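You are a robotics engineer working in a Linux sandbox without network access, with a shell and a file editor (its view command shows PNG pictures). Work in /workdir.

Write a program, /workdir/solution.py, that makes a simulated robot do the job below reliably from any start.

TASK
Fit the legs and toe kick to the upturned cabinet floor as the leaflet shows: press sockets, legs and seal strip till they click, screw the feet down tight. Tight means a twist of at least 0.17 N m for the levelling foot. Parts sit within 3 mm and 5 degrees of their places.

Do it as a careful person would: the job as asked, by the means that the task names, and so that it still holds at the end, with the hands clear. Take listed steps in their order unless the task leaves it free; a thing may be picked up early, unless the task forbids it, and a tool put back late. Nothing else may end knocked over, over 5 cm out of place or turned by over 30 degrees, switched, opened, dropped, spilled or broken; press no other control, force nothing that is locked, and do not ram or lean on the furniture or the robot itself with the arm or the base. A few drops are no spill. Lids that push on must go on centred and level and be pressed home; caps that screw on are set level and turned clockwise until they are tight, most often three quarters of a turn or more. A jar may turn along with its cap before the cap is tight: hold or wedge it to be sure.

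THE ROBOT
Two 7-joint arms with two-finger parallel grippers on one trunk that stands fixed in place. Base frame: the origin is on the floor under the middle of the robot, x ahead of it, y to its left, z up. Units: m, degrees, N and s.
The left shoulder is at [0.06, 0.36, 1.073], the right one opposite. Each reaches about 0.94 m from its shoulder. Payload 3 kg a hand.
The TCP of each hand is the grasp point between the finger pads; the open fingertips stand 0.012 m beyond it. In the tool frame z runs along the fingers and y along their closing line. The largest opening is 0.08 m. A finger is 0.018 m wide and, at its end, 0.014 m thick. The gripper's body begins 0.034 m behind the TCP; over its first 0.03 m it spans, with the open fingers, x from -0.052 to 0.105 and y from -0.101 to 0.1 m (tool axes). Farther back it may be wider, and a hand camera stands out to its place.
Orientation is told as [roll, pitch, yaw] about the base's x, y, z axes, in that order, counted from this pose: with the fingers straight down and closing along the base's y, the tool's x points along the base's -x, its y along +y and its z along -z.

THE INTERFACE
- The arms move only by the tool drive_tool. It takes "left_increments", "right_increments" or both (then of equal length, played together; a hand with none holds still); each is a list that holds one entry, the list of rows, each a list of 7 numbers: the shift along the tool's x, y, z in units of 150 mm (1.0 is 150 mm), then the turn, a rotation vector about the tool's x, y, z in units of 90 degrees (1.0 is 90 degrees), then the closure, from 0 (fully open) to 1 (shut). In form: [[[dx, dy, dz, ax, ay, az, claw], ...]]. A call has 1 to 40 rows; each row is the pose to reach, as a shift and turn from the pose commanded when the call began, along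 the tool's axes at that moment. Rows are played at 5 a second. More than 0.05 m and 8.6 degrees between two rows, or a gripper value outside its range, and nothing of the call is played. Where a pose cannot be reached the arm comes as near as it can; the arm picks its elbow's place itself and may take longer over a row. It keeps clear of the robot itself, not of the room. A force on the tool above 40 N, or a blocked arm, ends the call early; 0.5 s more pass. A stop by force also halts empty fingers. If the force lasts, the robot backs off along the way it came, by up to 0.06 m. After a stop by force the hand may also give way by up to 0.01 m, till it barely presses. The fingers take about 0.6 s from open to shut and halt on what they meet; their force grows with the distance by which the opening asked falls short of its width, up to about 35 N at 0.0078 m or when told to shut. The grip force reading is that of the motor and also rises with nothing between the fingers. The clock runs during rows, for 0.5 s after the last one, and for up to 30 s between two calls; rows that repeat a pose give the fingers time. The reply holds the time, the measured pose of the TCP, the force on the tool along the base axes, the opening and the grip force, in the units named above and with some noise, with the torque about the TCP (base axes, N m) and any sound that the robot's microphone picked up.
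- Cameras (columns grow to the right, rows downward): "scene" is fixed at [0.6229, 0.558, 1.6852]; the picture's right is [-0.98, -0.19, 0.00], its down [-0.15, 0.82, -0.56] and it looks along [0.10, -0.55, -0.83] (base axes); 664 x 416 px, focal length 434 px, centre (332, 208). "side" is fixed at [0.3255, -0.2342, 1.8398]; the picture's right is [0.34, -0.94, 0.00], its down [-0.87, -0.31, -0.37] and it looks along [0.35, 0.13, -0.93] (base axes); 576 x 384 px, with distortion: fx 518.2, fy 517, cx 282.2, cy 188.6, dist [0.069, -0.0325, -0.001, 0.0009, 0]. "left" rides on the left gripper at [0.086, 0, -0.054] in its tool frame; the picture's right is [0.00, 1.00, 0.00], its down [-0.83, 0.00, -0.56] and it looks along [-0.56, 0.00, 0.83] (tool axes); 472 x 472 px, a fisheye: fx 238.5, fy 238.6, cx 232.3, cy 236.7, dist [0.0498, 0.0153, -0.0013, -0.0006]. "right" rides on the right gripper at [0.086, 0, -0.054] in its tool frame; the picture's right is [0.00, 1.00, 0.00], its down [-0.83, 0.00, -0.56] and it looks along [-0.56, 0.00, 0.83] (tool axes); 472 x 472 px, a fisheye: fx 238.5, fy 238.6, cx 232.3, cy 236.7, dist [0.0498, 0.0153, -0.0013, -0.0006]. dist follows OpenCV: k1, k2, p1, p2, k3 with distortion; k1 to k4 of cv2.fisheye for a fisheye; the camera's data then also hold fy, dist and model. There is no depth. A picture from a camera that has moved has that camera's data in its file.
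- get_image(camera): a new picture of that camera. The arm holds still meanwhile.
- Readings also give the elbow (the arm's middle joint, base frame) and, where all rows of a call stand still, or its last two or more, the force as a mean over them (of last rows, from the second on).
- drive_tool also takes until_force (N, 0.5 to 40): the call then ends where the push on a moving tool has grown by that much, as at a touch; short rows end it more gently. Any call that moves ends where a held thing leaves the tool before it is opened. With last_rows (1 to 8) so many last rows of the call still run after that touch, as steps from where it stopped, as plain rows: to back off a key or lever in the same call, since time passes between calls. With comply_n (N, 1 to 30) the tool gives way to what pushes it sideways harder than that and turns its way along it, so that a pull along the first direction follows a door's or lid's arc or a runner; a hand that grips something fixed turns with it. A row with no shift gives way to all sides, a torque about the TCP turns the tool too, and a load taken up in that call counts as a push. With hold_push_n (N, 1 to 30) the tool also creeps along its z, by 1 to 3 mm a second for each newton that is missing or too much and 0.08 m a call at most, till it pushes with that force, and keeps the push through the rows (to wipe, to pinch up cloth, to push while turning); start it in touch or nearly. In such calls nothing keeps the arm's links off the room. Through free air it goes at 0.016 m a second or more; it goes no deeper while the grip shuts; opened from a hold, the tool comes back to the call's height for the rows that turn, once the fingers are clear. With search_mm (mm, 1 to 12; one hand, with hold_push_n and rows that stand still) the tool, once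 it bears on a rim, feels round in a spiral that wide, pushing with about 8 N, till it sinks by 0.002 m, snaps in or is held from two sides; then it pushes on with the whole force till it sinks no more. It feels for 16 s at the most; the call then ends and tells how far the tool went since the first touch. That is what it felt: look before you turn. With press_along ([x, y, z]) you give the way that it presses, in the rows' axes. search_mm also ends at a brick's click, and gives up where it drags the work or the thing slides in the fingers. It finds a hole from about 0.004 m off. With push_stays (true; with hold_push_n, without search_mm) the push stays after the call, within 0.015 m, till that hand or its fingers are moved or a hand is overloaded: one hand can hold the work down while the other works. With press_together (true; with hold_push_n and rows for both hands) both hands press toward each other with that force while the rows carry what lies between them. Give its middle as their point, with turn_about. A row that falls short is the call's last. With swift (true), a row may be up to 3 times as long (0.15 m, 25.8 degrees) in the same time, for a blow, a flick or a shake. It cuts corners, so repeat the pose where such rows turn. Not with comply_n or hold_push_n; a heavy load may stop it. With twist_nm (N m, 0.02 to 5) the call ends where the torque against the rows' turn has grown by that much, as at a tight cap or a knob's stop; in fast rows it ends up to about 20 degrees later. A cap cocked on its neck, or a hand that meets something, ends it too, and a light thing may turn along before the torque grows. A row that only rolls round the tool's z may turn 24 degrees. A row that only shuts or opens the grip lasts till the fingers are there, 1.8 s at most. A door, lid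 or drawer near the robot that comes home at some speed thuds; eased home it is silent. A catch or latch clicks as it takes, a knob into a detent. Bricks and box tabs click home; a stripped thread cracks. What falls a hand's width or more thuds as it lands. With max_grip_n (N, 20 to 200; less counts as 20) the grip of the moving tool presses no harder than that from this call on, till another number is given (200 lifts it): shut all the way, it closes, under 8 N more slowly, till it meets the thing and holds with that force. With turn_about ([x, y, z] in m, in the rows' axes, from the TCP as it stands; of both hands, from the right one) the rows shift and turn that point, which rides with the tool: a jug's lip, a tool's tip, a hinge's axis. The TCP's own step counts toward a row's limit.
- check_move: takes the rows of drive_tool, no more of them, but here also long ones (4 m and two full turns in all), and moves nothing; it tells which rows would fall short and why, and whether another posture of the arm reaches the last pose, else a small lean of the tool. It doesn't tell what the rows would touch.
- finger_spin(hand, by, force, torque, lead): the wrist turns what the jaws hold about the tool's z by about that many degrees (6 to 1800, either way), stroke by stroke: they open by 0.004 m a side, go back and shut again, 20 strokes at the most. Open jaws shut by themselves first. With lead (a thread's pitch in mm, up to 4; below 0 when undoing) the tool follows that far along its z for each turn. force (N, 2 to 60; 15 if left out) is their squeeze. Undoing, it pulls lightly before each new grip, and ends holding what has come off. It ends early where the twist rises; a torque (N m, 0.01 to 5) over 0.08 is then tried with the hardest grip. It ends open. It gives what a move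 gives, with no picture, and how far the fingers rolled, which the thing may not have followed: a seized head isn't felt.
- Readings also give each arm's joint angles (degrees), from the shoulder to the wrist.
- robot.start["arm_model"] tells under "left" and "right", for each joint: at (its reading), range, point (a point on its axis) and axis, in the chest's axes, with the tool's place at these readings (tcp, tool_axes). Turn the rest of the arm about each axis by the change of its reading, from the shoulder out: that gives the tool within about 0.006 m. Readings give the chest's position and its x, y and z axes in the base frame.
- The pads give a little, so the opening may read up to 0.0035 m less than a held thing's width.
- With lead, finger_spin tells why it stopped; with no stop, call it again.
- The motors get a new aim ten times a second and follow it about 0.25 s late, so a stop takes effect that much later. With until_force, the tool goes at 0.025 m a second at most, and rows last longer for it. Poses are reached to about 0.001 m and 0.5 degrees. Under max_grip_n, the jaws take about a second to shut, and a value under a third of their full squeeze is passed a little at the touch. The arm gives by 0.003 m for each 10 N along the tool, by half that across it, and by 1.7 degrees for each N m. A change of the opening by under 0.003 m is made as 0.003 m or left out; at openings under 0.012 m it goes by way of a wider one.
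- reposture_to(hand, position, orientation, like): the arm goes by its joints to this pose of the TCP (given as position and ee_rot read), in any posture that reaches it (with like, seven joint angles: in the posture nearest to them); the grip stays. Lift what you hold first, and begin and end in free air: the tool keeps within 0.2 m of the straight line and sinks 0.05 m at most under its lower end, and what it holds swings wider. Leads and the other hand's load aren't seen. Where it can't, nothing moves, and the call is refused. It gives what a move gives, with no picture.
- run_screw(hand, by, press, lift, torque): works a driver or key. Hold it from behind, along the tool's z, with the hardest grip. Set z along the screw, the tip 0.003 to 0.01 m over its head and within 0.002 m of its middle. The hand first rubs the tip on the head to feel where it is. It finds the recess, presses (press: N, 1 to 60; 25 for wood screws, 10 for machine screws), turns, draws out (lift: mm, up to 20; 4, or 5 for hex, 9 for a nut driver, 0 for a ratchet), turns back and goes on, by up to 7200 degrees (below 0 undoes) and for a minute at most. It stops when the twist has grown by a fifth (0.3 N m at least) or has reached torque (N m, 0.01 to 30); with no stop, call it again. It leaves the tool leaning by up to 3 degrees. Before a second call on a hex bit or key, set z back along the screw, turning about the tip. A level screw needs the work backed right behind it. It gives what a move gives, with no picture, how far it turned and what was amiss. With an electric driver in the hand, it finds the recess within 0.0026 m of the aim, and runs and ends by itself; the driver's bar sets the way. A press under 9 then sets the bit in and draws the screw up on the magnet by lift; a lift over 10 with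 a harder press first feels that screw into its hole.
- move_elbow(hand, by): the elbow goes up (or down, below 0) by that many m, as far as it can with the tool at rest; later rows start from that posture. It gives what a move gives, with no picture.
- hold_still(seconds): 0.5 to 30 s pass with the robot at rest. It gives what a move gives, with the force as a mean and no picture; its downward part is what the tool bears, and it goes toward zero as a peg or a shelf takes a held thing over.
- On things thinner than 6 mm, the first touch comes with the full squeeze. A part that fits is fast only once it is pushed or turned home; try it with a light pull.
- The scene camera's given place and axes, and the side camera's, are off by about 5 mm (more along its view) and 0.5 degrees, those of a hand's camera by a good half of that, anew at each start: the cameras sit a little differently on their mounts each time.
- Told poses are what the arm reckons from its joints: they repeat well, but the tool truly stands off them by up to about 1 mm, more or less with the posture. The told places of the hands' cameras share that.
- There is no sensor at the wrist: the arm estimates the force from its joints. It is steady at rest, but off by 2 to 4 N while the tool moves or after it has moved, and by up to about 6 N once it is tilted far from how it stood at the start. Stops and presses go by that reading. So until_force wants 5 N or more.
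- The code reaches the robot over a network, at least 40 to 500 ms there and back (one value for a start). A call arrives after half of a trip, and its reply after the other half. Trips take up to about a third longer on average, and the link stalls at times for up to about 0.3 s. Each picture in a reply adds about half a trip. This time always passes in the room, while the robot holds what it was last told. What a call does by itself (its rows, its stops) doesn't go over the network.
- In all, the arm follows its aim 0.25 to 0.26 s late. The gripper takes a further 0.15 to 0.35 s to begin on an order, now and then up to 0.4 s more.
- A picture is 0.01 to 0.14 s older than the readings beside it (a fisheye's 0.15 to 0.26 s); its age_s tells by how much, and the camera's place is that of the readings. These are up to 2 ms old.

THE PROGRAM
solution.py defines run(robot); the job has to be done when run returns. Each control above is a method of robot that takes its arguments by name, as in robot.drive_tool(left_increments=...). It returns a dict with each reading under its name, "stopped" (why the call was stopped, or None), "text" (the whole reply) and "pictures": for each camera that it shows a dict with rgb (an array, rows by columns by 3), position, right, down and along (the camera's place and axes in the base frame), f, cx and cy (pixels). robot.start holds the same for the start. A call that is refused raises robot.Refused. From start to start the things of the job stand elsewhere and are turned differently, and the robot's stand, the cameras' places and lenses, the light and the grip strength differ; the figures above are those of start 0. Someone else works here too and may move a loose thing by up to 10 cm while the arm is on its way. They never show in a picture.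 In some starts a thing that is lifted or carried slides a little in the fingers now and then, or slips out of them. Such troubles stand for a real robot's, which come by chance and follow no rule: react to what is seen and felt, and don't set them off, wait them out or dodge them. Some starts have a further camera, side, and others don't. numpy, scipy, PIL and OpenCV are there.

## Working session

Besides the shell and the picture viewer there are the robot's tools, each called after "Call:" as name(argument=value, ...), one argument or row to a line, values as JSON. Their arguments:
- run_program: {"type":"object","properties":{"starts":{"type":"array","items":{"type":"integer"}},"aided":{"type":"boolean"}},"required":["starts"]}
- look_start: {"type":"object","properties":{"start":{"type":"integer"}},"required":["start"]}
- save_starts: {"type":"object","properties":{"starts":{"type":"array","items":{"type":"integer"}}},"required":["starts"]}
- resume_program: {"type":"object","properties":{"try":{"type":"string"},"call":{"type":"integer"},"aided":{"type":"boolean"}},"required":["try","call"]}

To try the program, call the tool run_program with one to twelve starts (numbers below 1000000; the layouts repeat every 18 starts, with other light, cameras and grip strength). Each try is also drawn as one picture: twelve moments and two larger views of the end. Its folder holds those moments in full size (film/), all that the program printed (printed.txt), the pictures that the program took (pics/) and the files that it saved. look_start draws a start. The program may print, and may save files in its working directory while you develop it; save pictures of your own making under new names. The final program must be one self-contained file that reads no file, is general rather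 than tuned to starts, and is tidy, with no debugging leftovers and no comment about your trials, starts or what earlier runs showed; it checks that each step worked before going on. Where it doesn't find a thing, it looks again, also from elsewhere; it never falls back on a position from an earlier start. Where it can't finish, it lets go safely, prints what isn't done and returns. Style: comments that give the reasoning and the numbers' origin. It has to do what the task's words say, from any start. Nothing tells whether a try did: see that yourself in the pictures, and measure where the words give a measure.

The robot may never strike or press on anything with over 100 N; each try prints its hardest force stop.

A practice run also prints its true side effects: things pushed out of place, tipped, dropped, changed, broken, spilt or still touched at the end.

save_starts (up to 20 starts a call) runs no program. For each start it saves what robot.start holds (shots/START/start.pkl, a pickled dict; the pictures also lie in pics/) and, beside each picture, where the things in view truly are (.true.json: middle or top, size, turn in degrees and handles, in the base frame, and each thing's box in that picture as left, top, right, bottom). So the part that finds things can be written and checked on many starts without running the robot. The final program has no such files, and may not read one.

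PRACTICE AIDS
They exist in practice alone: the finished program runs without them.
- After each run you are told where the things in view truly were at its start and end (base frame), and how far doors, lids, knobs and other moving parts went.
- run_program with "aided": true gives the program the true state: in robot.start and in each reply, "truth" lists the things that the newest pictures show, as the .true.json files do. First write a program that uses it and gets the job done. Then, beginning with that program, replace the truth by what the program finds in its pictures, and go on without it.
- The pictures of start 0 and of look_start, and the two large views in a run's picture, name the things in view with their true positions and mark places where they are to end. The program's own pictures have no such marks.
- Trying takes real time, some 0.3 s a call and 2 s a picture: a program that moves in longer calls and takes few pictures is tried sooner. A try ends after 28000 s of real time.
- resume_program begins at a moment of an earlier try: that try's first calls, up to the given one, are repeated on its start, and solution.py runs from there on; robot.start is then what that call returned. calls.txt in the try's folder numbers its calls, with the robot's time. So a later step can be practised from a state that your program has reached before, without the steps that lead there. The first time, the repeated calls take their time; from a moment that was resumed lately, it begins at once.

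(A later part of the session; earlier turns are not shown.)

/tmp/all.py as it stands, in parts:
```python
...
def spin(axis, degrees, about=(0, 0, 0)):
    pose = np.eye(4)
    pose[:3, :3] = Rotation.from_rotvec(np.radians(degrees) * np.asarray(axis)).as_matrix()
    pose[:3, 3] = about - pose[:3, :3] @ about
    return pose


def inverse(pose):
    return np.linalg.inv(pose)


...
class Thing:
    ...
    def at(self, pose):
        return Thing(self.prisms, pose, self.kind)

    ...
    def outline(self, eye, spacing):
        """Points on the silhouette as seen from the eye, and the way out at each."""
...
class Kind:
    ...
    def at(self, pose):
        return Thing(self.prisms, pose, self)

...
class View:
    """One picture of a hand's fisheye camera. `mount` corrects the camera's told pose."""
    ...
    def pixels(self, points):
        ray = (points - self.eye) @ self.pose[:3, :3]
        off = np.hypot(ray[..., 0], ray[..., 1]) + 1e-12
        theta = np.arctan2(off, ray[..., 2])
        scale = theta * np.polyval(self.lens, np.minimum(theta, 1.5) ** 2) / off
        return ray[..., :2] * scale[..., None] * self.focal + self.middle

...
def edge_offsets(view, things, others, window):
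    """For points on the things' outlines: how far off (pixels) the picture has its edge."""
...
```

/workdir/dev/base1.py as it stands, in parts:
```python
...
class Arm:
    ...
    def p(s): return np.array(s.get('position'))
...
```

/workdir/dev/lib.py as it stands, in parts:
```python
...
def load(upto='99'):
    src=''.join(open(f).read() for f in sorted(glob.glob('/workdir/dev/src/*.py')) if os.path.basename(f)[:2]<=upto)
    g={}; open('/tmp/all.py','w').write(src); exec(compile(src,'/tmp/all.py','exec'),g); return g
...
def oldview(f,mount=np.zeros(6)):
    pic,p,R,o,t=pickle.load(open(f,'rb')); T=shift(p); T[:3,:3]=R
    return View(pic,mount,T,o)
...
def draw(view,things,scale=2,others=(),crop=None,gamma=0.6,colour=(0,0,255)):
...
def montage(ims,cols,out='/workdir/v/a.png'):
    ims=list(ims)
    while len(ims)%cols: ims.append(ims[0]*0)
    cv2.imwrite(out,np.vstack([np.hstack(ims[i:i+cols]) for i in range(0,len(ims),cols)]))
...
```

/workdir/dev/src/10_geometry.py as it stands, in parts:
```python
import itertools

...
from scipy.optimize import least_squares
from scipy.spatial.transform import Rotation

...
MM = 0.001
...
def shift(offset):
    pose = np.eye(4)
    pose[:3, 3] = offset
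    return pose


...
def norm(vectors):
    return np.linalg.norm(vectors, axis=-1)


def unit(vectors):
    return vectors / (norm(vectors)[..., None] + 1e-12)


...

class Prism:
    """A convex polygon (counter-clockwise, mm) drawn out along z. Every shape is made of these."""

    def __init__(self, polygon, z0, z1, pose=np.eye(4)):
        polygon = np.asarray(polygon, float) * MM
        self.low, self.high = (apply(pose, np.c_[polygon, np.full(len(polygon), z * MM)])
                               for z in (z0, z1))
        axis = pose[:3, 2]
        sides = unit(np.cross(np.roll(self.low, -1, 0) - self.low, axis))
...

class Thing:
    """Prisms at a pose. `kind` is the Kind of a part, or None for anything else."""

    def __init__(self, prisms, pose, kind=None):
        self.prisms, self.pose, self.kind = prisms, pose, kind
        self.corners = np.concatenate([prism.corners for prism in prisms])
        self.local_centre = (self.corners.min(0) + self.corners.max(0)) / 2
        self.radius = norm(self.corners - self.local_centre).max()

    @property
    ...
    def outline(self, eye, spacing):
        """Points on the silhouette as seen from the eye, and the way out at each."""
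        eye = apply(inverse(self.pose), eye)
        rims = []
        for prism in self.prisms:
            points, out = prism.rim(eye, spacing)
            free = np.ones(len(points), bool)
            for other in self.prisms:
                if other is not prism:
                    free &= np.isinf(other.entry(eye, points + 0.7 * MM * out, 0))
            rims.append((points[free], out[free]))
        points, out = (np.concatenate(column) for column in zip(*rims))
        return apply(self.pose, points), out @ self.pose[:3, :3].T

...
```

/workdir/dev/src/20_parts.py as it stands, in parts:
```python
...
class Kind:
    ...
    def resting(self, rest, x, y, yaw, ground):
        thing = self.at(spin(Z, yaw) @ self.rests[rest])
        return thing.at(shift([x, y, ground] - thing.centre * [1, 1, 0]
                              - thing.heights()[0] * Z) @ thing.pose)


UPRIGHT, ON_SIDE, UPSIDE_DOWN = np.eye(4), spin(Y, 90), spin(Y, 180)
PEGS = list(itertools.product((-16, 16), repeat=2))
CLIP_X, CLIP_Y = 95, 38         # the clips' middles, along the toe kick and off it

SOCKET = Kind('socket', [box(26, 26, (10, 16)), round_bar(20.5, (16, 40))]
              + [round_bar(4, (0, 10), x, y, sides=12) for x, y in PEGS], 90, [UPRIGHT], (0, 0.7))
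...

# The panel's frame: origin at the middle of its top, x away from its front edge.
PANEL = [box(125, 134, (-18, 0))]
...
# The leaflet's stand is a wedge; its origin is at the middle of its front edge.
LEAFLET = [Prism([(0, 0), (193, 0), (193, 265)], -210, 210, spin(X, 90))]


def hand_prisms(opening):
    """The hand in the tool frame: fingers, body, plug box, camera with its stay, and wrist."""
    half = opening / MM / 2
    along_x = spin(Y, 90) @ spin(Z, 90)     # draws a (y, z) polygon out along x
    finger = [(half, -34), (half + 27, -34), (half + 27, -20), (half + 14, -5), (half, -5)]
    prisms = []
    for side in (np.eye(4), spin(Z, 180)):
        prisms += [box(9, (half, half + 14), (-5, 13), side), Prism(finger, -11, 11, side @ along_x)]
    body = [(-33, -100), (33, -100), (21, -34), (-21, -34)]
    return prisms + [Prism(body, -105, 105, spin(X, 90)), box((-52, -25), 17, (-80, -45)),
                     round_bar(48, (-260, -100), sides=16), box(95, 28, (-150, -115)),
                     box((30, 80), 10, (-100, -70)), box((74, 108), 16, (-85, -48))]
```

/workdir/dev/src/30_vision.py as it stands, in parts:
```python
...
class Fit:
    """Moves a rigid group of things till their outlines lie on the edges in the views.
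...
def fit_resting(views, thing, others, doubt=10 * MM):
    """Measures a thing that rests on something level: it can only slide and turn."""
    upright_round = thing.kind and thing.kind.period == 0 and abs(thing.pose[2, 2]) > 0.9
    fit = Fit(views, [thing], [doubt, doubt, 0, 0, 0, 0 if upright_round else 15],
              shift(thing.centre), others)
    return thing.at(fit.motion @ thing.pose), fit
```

View /workdir/v/a.png

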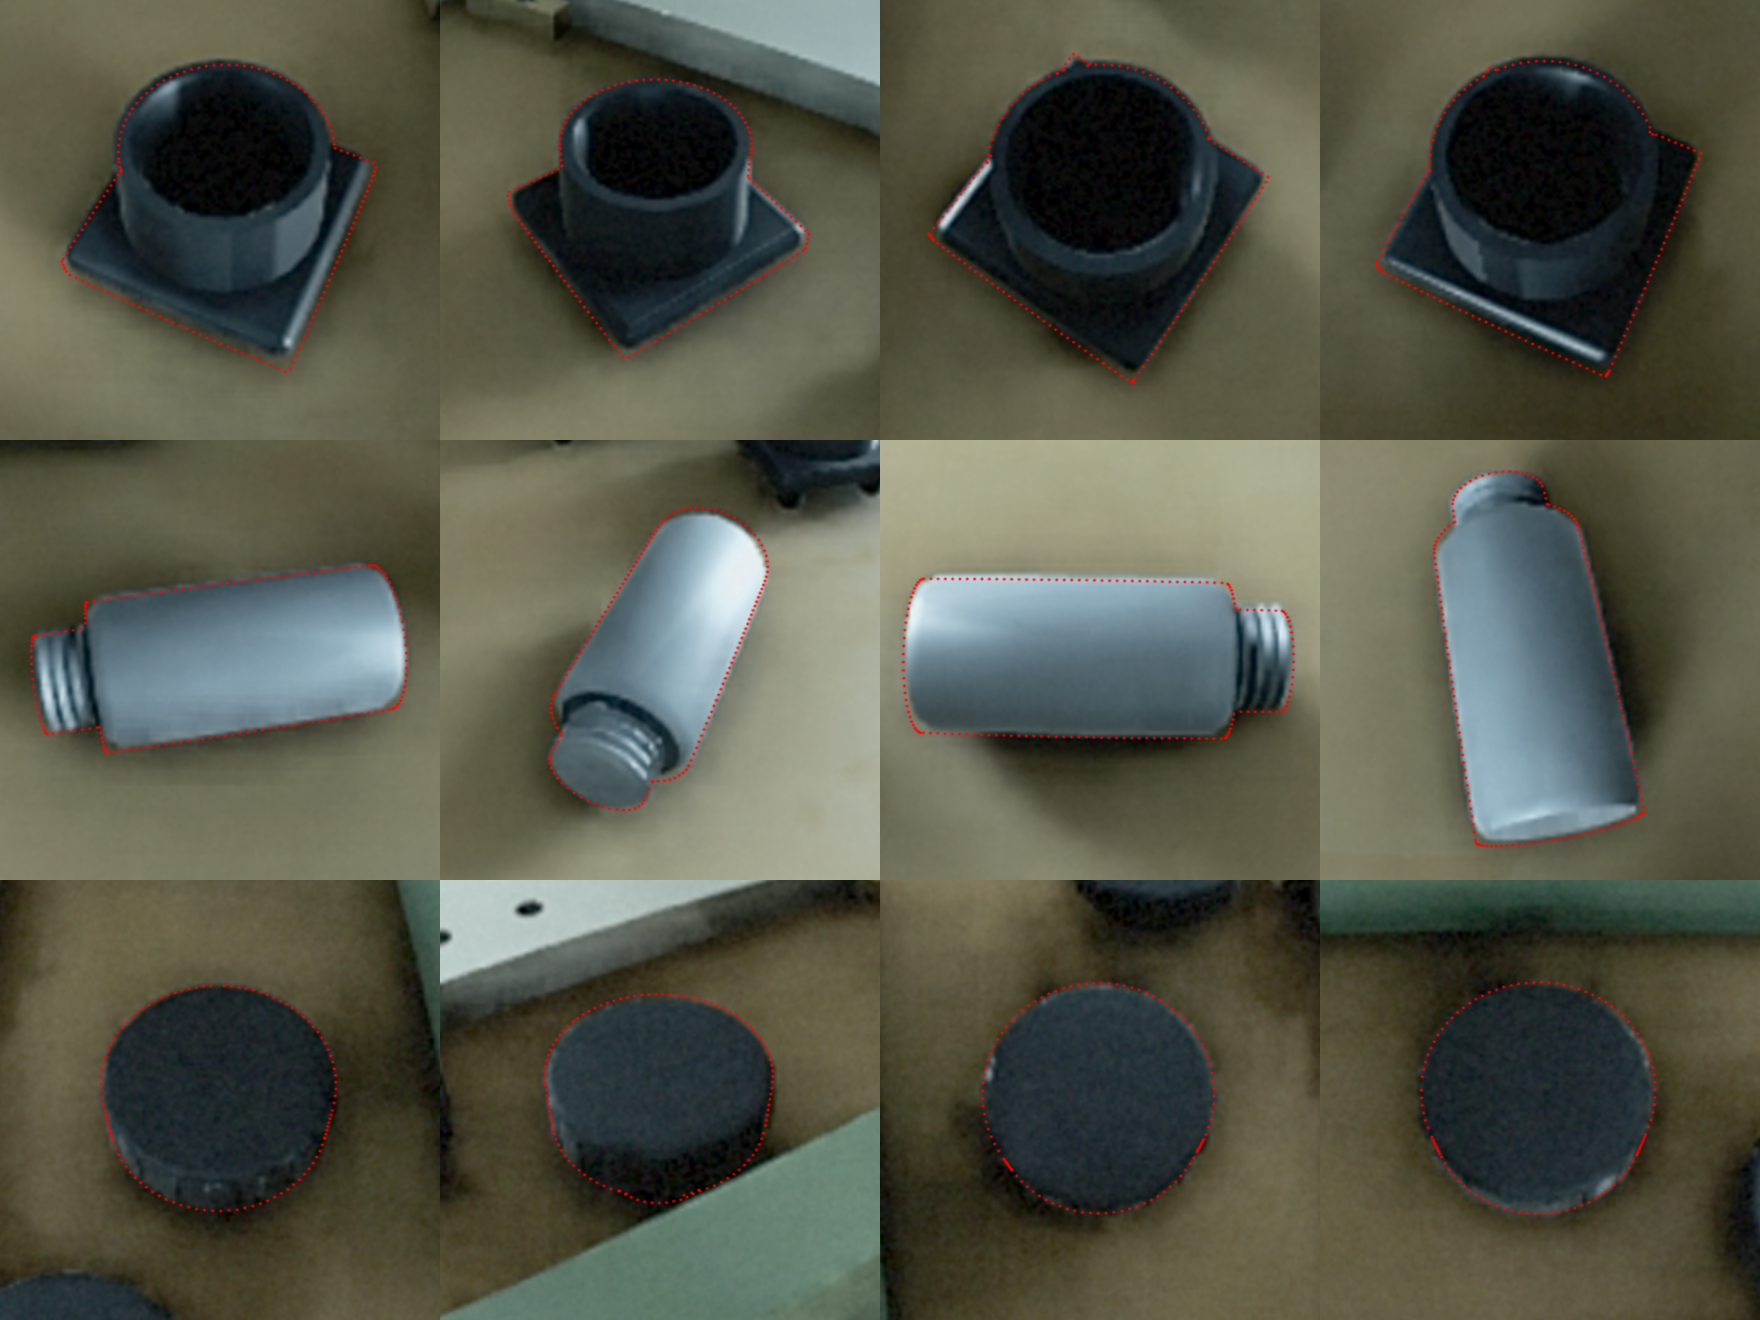

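```bash
cd /workdir/dev/src; python3 - <<'EOF'
s=open('10_geometry.py').read()
a=s.index('class Prism:'); b=s.index('class Thing:')
new='''class Solid:
    """The convex hull of some points (mm). Every shape is made of a few of these."""

    def __init__(self, points):
        points = np.asarray(points, float) * MM
        hull = ConvexHull(points)
        self.corners, self.centre = points[hull.vertices], points[hull.vertices].mean(0)
        self.facets, self.facet_planes = points[hull.simplices], hull.equations
        planes = np.unique(hull.equations.round(7), axis=0)
        self.normals, self.offsets = planes[:, :3], -planes[:, 3]
        self.neighbours = hull.neighbors

    def gap(self, points):
        """Distance from the outside, a little too small off the edges; below 0 inside."""
        return (points @ self.normals.T - self.offsets).max(-1)

    def entry(self, eye, points, grow):
        """Where each ray from the eye enters (1 = at its point); infinite for a miss."""
        slope = (points - eye) @ self.normals.T + 1e-12
        reach = (self.offsets + grow - self.normals @ eye) / slope
        enter = np.where(slope < 0, reach, 0).max(-1)
        leave = np.where(slope > 0, reach, np.inf).min(-1)
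        return np.where(enter < leave, enter, np.inf)

    def rim(self, eye, spacing):
        """Points on the edges between facets seen and unseen, and the way out at each."""
        seen = self.facet_planes @ np.r_[eye, 1] > 0
        facet, opposite = np.nonzero(seen[:, None] & ~seen[self.neighbours])
        start = self.facets[facet, (opposite + 1) % 3]
        run = self.facets[facet, (opposite + 2) % 3] - start
        ends = np.cumsum(norm(run))
        marks = np.arange(spacing / 2, norm(run).sum(), spacing)
        edge = np.searchsorted(ends, marks)
        points = start[edge] + run[edge] * (1 - (ends[edge] - marks) / norm(run)[edge])[:, None]
        out = unit(np.cross(points - eye, run[edge]))
        return points, out * np.sign(((points - self.centre) * out).sum(1))[:, None]

    def skin(self, spacing):
        """Points all over the surface, about one to a cube of that size, and the corners."""
        points = []
        for facet in self.facets:
            count = int(2 * norm(facet - facet[[1, 2, 0]]).max() / spacing) + 1
            i, j = np.triu_indices(count + 1)
            points.append(np.c_[i, j - i, count - j] / count @ facet)
        points = np.concatenate(points)
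        outer_first = points[np.argsort(-norm(points - self.centre))]
        _, first = np.unique((outer_first / spacing).round(), axis=0, return_index=True)
        return outer_first[first]


def box(x, y, z, chamfer=0):
    """Each of x, y and z is a range, or the half width of a centred one."""
    ranges = np.array([r if np.ndim(r) else (-r, r) for r in (x, y, z)], float)
    inner = ranges + [chamfer, -chamfer]
    return Solid([corner for axis in np.eye(3, dtype=bool)
                  for corner in itertools.product(*np.where(axis[:, None], ranges, inner))])


def lathe(*profile, x=0, y=0, sides=36):
    """A body of revolution about z, from (radius, height) pairs."""
    turn = np.arange(sides) * 2 * np.pi / sides
    return Solid([(x + r * np.cos(t), y + r * np.sin(t), z) for r, z in profile for t in turn])


'''
s=s[:a]+new+s[b:]
s=s.replace('prisms','solids').replace('prism','solid').replace('Prisms at','Solids at').replace('0.7 * MM * out','0.2 * MM * out')
s=s.replace('from scipy.spatial.transform','from scipy.spatial import ConvexHull\nfrom scipy.spatial.transform').replace('import itertools','import functools\nimport itertools')
open('10_geometry.py','w').write(s)
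s=open('20_parts.py').read()
s=s.replace('prisms','solids')
a=s.index('SOCKET = Kind'); b=s.index("# The panel's frame")
s=s[:a]+'''SOCKET = Kind('socket', [box(26, 26, (10, 16), 1), lathe((20.5, 15), (20.5, 40))]
              + [lathe((3, 0), (4, 2), (4, 10), x=x, y=y, sides=8) for x, y in PEGS],
              90, [UPRIGHT], (0, 0.7))
LEG = Kind('leg', [lathe((15, 0), (16, 1), (16, 59), (13, 62)), lathe((10.5, 61), (10.5, 74))],
           0, [ON_SIDE], (0.5, 3))
FOOT = Kind('foot', [lathe((14.5, 0), (14.5, 19)), lathe((25.3, 18), (25.3, 32))],
            0, [UPRIGHT], (0, 0.9))
BOARD = Kind('toe kick', [box(134, 8, (0, 80))], 360, [UPRIGHT], (0.3, 5))
STRIP = Kind('seal strip', [box(134, 10.3, (0, 13)), box(134, 1.5, (12, 21))],
             180, [UPRIGHT], (0.4, 4))

'''+s[b:]
a=s.index('LEAFLET = ')
s=s[:a]+'''LEAFLET = [Solid([(x, y, z) for x, z in ((0, 0), (193, 0), (193, 265)) for y in (-210, 210)])]


@functools.cache
def hand_solids(opening):
    """The hand in the tool frame at an opening in whole mm; its camera sees the first five."""
    half = opening / 2
    solids = []
    for side in (1, -1):
        solids.append(box(9, sorted((side * half, side * (half + 14))), (-5, 12.5)))
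        solids.append(Solid([(x, side * (half + y), z) for x in (-11, 11)
                             for y, z in ((0, -5), (14, -5), (27, -20), (27, -34), (0, -34))]))
    body = Solid([(side * x, y, z) for side in (1, -1) for y in (-105, 105)
                  for x, z in ((21, -34), (33, -100))])
    plug, camera, stay = (box((-52, -25), 17, (-80, -45)), box((74, 108), 16, (-85, -48)),
                          box((30, 80), 10, (-100, -70)))
    wrist, knob = lathe((48, -260), (48, -100), sides=16), box(95, 28, (-150, -115))
    return solids + [body, plug, camera, stay, wrist, knob]
'''
open('20_parts.py','w').write(s)
s=open('30_vision.py').read()
s=s.replace('hand_prisms(opening)','hand_solids(round(opening / MM))')
open('30_vision.py','w').write(s)
EOF
cd ..; cat > t7.py <<'EOF'
from lib import *
from scipy.optimize import minimize
d='../runs/017_start0/'; cal=pickle.load(open('cal017.pkl','rb'))
models={
 'socket':('l',lambda p:[box(p[0],p[0],(p[1],p[2]),p[3]),lathe((p[4],15),(p[4],p[5]))],[26,10,16,1,20.5,40],SOCKET,(0.708,0.124,65)),
 'leg':('l',lambda p:[lathe((p[0]-p[1],0),(p[0],p[1]),(p[0],p[2]-p[3]),(p[0]-p[3],p[2])),lathe((p[4],61),(p[4],p[5]-1),(p[4]-1,p[5]))],[16,1,62,3,10.5,74],LEG,(0.606,0.234,99)),
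 'foot':('r',lambda p:[lathe((14.5,0),(14.5,19)),lathe((p[0],p[1]),(p[0],p[2]))],[25.3,18,32],FOOT,(0.652,-0.294,0))}
name=sys.argv[1]; h,mk,p0,kind,xyy=models[name]
V=[oldview(d+f'{name}{i}.pkl',cal[h][0]) for i in range(8)]
g,fit=fit_resting(V,kind.resting(0,*xyy,cal[h][1][2,3]-0.018),[])
poses=[g.pose]*8
def cost(p,show=False):
    S=mk(p); tot=0; steps=[]
    for i,v in enumerate(V):
        t=Thing(S,g.pose,kind)
        f=Fit([v],[t],[1*MM,1*MM,0.15*MM,0,0,0.5],shift(g.centre),windows=(2.5,1.5,1))
        r,w,_=f.residual; tot+=(np.log1p((r/0.5)**2)*w).sum()/w.sum(); steps.append(f.step[:3]/MM)
        if show: print(f.step[:3]/MM,round(f.support,2),np.median(abs(r)).round(2))
    steps=np.array(steps)
    return tot/8+0.08*(steps[:,:2]-steps[:,:2].mean(0)).var(0).sum()+0.1*(steps[:,2]**2).mean()
r=minimize(cost,p0,method='Nelder-Mead',options=dict(maxfev=260,initial_simplex=np.r_[[p0],p0+0.7*np.eye(len(p0))]))
print(name,r.x,cost(p0),r.fun); cost(r.x,True)
EOF
export OMP_NUM_THREADS=1; (python3 t7.py socket > /tmp/a.txt &  python3 t7.py leg > /tmp/b.txt; python3 t7.py foot > /tmp/c.txt; wait); cat /tmp/a.txt /tmp/b.txt /tmp/c.txt
```

```text
socket [25.67 10.29 16.93  1.27 20.33 39.79] 0.9334693295173989 0.558965999999743
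[1.17 0.9  0.03] 0.98 0.35
[ 0.1  -0.28 -0.01] 0.95 0.37
[ 0.1  -0.46  0.  ] 0.94 0.29
[-0.43 -1.43  0.  ] 1.0 0.19
[-1.17  0.4  -0.04] 0.96 0.27
[0.63 1.3  0.06] 0.91 0.21
[ 0.3   1.59 -0.01] 0.98 0.26
[-0.27  0.31 -0.06] 0.85 0.42
leg [16.28  1.49 62.11  2.66 10.78 73.7 ] 0.7792049389679162 0.49791274836772154
[ 0.75 -0.19  0.03] 0.97 0.3
[-0.37 -0.38 -0.03] 0.97 0.25
[-0.15  0.58 -0.  ] 0.94 0.31
[-0.27 -0.26  0.03] 0.89 0.28
[-0.67 -0.07  0.02] 0.92 0.31
[0.43 0.28 0.04] 0.98 0.25
[0.14 0.83 0.05] 0.96 0.25
[ 1.26 -0.01  0.02] 0.91 0.27
foot [25.26 18.98 31.77] 0.7344042267272002 0.648600547009527
[-0.1  -0.28 -0.01] 0.87 0.3
[-0.98  0.21 -0.04] 0.93 0.28
[-0.57 -0.82 -0.02] 0.85 0.3
[ 0.06 -0.02 -0.01] 0.8 0.49
[ 0.02  0.45 -0.  ] 0.84 0.36
[ 0.07  0.75 -0.01] 0.93 0.3
[0.19 0.72 0.  ] 0.8 0.41
[ 0.64 -0.27  0.  ] 0.94 0.38
```

```bash
cd /workdir/dev; cat > t8.py <<'EOF'
from lib import *
from scipy.spatial import cKDTree
d='../runs/017_start0/'; cal=pickle.load(open('cal017.pkl','rb'))
models={
 'socket':('l',lambda p:[box(p[0],p[0],(p[1],p[2]),p[3]),lathe((p[4],15),(p[4],40))],[25.7,10.3,16.9,1.27,20.33],SOCKET,(0.708,0.124,65)),
 'leg':('l',lambda p:[lathe((p[0]-p[1],0),(p[0],p[1]),(p[0],p[2]-p[3]),(p[0]-p[3],p[2])),lathe((p[4],61),(p[4],p[5]-1),(p[4]-1,p[5]))],[16.2,1.5,62.1,2.7,10.8,73.7],LEG,(0.606,0.234,99)),
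 'foot':('r',lambda p:[lathe((14.5,0),(14.5,19)),lathe((p[0],p[1]),(p[0],32))],[25.3,19],FOOT,(0.652,-0.294,0))}
def edges(v,t):
    f=Fit([v],[t],[2*MM,2*MM,2*MM,0,0,0.5],shift(t.centre),windows=(2.5,1.5,1,1))
    t=t.at(f.motion@t.pose)
    P,rate,off,w,_=edge_offsets(v,[t],[],1*MM)
    px=v.pixels(P); n=unit(v.pixels(P+1e-5*unit(rate))-px)
    # exact normal from rate
    lens=np.stack([v.pixels(P+1e-5*a)-px for a in (X,Y,Z)],-1)/1e-5
    n=unit(np.array([np.linalg.lstsq(L.T,r,rcond=None)[0] for L,r in zip(lens,rate)]))
    k=(w>0.5)&(abs(off)<1.2)
    return (px+off[:,None]*n)[k],n[k]
for name,(h,mk,p0,kind,xyy) in models.items():
    V=[oldview(d+f'{name}{i}.pkl',cal[h][0]) for i in range(8)]
    g,fit=fit_resting(V,kind.resting(0,*xyy,cal[h][1][2,3]-0.018),[])
    E=[edges(v,Thing(mk(p0),g.pose,kind)) for v in V]; n=len(p0)
    def res(x):
        S=mk(x[:n]); out=[]
        for i,(v,(px,nn)) in enumerate(zip(V,E)):
            dv=x[n+4+3*i:n+7+3*i]
            t=Thing(S,shift((x[n:n+3]+dv)*MM)@spin(Z,x[n+3],g.centre)@g.pose)
            P,_=t.outline(v.eye,0.25*MM); q=v.pixels(P); j=cKDTree(q).query(px)[1]
            out+=[((q[j]-px)*nn).sum(1)*0.5,dv/0.3]
        return np.concatenate(out)
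    x=np.r_[p0,np.zeros(28)]
    for it in range(6):
        r=res(x); J=np.array([(res(x+0.15*e)-res(x-0.15*e))/0.3 for e in np.eye(len(x))]).T
        w=1/(1+(r/0.35)**2); k=0
        for px,_ in E: w[k+len(px):k+len(px)+3]=1; k+=len(px)+3
        x=x-np.linalg.solve(J.T@(J*w[:,None])+0.05*np.eye(len(x)),J.T@(w*r))
    print(name,x[:n],'pose',x[n:n+4],g.centre*1000+x[n:n+3],np.median(abs(res(x)))*2); print(x[n+4:].reshape(-1,3).T)
EOF
time python3 t8.py
```

```text
socket [25.15 10.64 18.03  1.37 20.28] pose [-0.38  0.36  0.87 -0.19] [708.16 123.37 742.92] 0.30327341594350987
[[ 0.2  -0.32 -0.1   0.07 -0.07  0.01  0.47 -0.26]
 [ 0.26 -0.31  0.15 -0.54  0.16  0.1   0.28 -0.1 ]
 [ 0.18 -0.38 -0.15  0.24 -0.    0.12  0.13 -0.14]]
leg [16.25  2.22 62.3   2.84 10.76 73.89] pose [ 0.06 -0.1   0.6  -0.15] [606.84 233.69 738.65] 0.290741968992008
[[ 0.18 -0.33 -0.17 -0.19 -0.37  0.02  0.09  0.77]
 [-0.11 -0.31  0.18 -0.14 -0.01  0.04  0.34  0.  ]
 [ 0.13 -0.37 -0.2   0.09  0.09  0.04  0.12  0.1 ]]
foot [25.47 19.4 ] pose [ 0.31  0.13 -1.27  0.38] [ 652.76 -295.79  735.81] 0.3992248007947611
[[ 0.07 -0.05 -0.2   0.1  -0.23  0.14  0.    0.15]
 [-0.2   0.05 -0.05  0.02  0.17  0.07  0.11 -0.18]
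 [ 0.04 -0.09 -0.05 -0.08  0.08  0.05  0.02  0.04]]
real	0m12.054s
user	0m13.279s
sys	0m0.136s
```

```bash
cd /workdir/dev; python3 - <<'EOF'
s=open('src/20_parts.py').read()
a=s.index('SOCKET = Kind'); b=s.index("# The panel's frame")
s=s[:a]+'''

def clip(end):
    """One of the toe kick's C-shaped clips, open toward that end, with its stem and plate."""
    x = end * CLIP_X
    ring = [Solid([(x + end * r * np.cos(t), CLIP_Y + r * np.sin(t), z) for r in (16.8, 19.7)
                   for t in np.radians([start, start + 19]) for z in (44, 56)])
            for start in range(47, 313, 19)]
    return ring + [box((x - 6, x + 6), (8, 20), (44, 56)), box((x - 19, x + 19), (8, 10), (36, 63))]


SOCKET = Kind('socket', [box(25.2, 25.2, (10.5, 18), 1.4), lathe((20.3, 15), (20.3, 40))]
              + [lathe((3, 0), (4, 2), (4, 11), x=x, y=y, sides=8) for x, y in PEGS],
              90, [UPRIGHT], (0, 0.7))
LEG = Kind('leg', [lathe((14.1, 0), (16.2, 2.1), (16.2, 59.4), (13.4, 62.2)),
                   lathe((10.7, 61), (10.7, 73), (9.7, 74))], 0, [ON_SIDE], (0.5, 3))
FOOT = Kind('foot', [lathe((14.5, 0), (14.5, 20)), lathe((25.4, 19), (25.4, 32))],
            0, [UPRIGHT], (0, 0.9))
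BOARD = Kind('toe kick', [box(134, 8, (0, 80))] + clip(1) + clip(-1), 360, [UPRIGHT], (0.3, 5))
STRIP = Kind('seal strip', [box(134, 10.3, (0, 13)), box(134, 1.5, (12, 21))],
             180, [UPRIGHT], (0.4, 4))

'''+s[b:]
open('src/20_parts.py','w').write(s)
EOF
cat >> lib.py <<'EOF'
import json
NOM=np.eye(4); NOM[:3,:3]=np.array([[0,1,0],[-0.8253,0,-0.5648],[-0.5648,0,0.8253]]).T; NOM[:3,3]=[0.086,0,-0.054]
def pngview(f,mount,opening):
    pic=json.load(open(f[:-4]+'.json')); pic['rgb']=cv2.imread(f)[...,::-1].copy()
    C=shift(pic['position']); C[:3,:3]=np.array([pic['right'],pic['down'],pic['along']]).T
    return View(pic,mount,C@inverse(NOM),opening)
EOF
cat > t9.py <<'EOF'
from lib import *
cal=pickle.load(open('cal017.pkl','rb')); m=cal['r'][0]; ims=[]
d='../runs/011_start0/pics/'
v=pngview(d+'109_right.png',m,0.04)
b,f=fit_resting([v],BOARD.resting(0,0.692,-0.389,180,0.7205),[]); print(b.pose,f.support); ims.append(draw(v,[b],2))
v=pngview(d+'116_right.png',m,0.016); T=v.hand.pose
h=BOARD.at(T@spin(Y,180)@spin(Z,180)@shift([0,0,-0.066]))
f=Fit([v],[h],[3*MM,1*MM,3*MM,1,3,1],T); print(f.step*[1000,1000,1000,1,1,1],f.spread*[1000,1000,1000,1,1,1],f.support); ims.append(draw(v,[h.at(f.motion@h.pose)],2))
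d='../runs/016_start0/pics/'
v=pngview(d+'222_right.png',m,0.045)
b,f=fit_resting([v],STRIP.resting(0,0.70,-0.488,171,0.7205),[]); print(b.pose,f.support); ims.append(draw(v,[b],2))
v=pngview(d+'228_right.png',m,0.0203); T=v.hand.pose
h=STRIP.at(T@spin(Y,180)@spin(Z,180)@shift([0,0,-0.015]))
f=Fit([v],[h],[3*MM,1*MM,3*MM,1,3,1],T); print(f.step*[1000,1000,1000,1,1,1],f.spread*[1000,1000,1000,1,1,1],f.support); ims.append(draw(v,[h.at(f.motion@h.pose)],2))
montage(ims,2)
EOF
time python3 t9.py
```

```text
[[-1.   -0.    0.    0.69]
 [ 0.   -1.    0.   -0.36]
 [ 0.    0.    1.    0.72]
 [ 0.    0.    0.    1.  ]] 0.6796045
[-0.87  0.28 -1.22 -0.95 -0.26  0.05] [0.14 0.14 0.57 0.19 0.42 0.1 ] 0.7334003
[[-0.99 -0.16  0.    0.7 ]
 [ 0.16 -0.99  0.   -0.49]
 [ 0.    0.    1.    0.72]
 [ 0.    0.    0.    1.  ]] 0.57000387
[-0.01 -0.04 -2.57 -0.01  0.47  0.31] [3.   0.12 0.62 1.   0.48 0.09] 0.93333334
real	0m0.997s
user	0m1.085s
sys	0m0.072s
```

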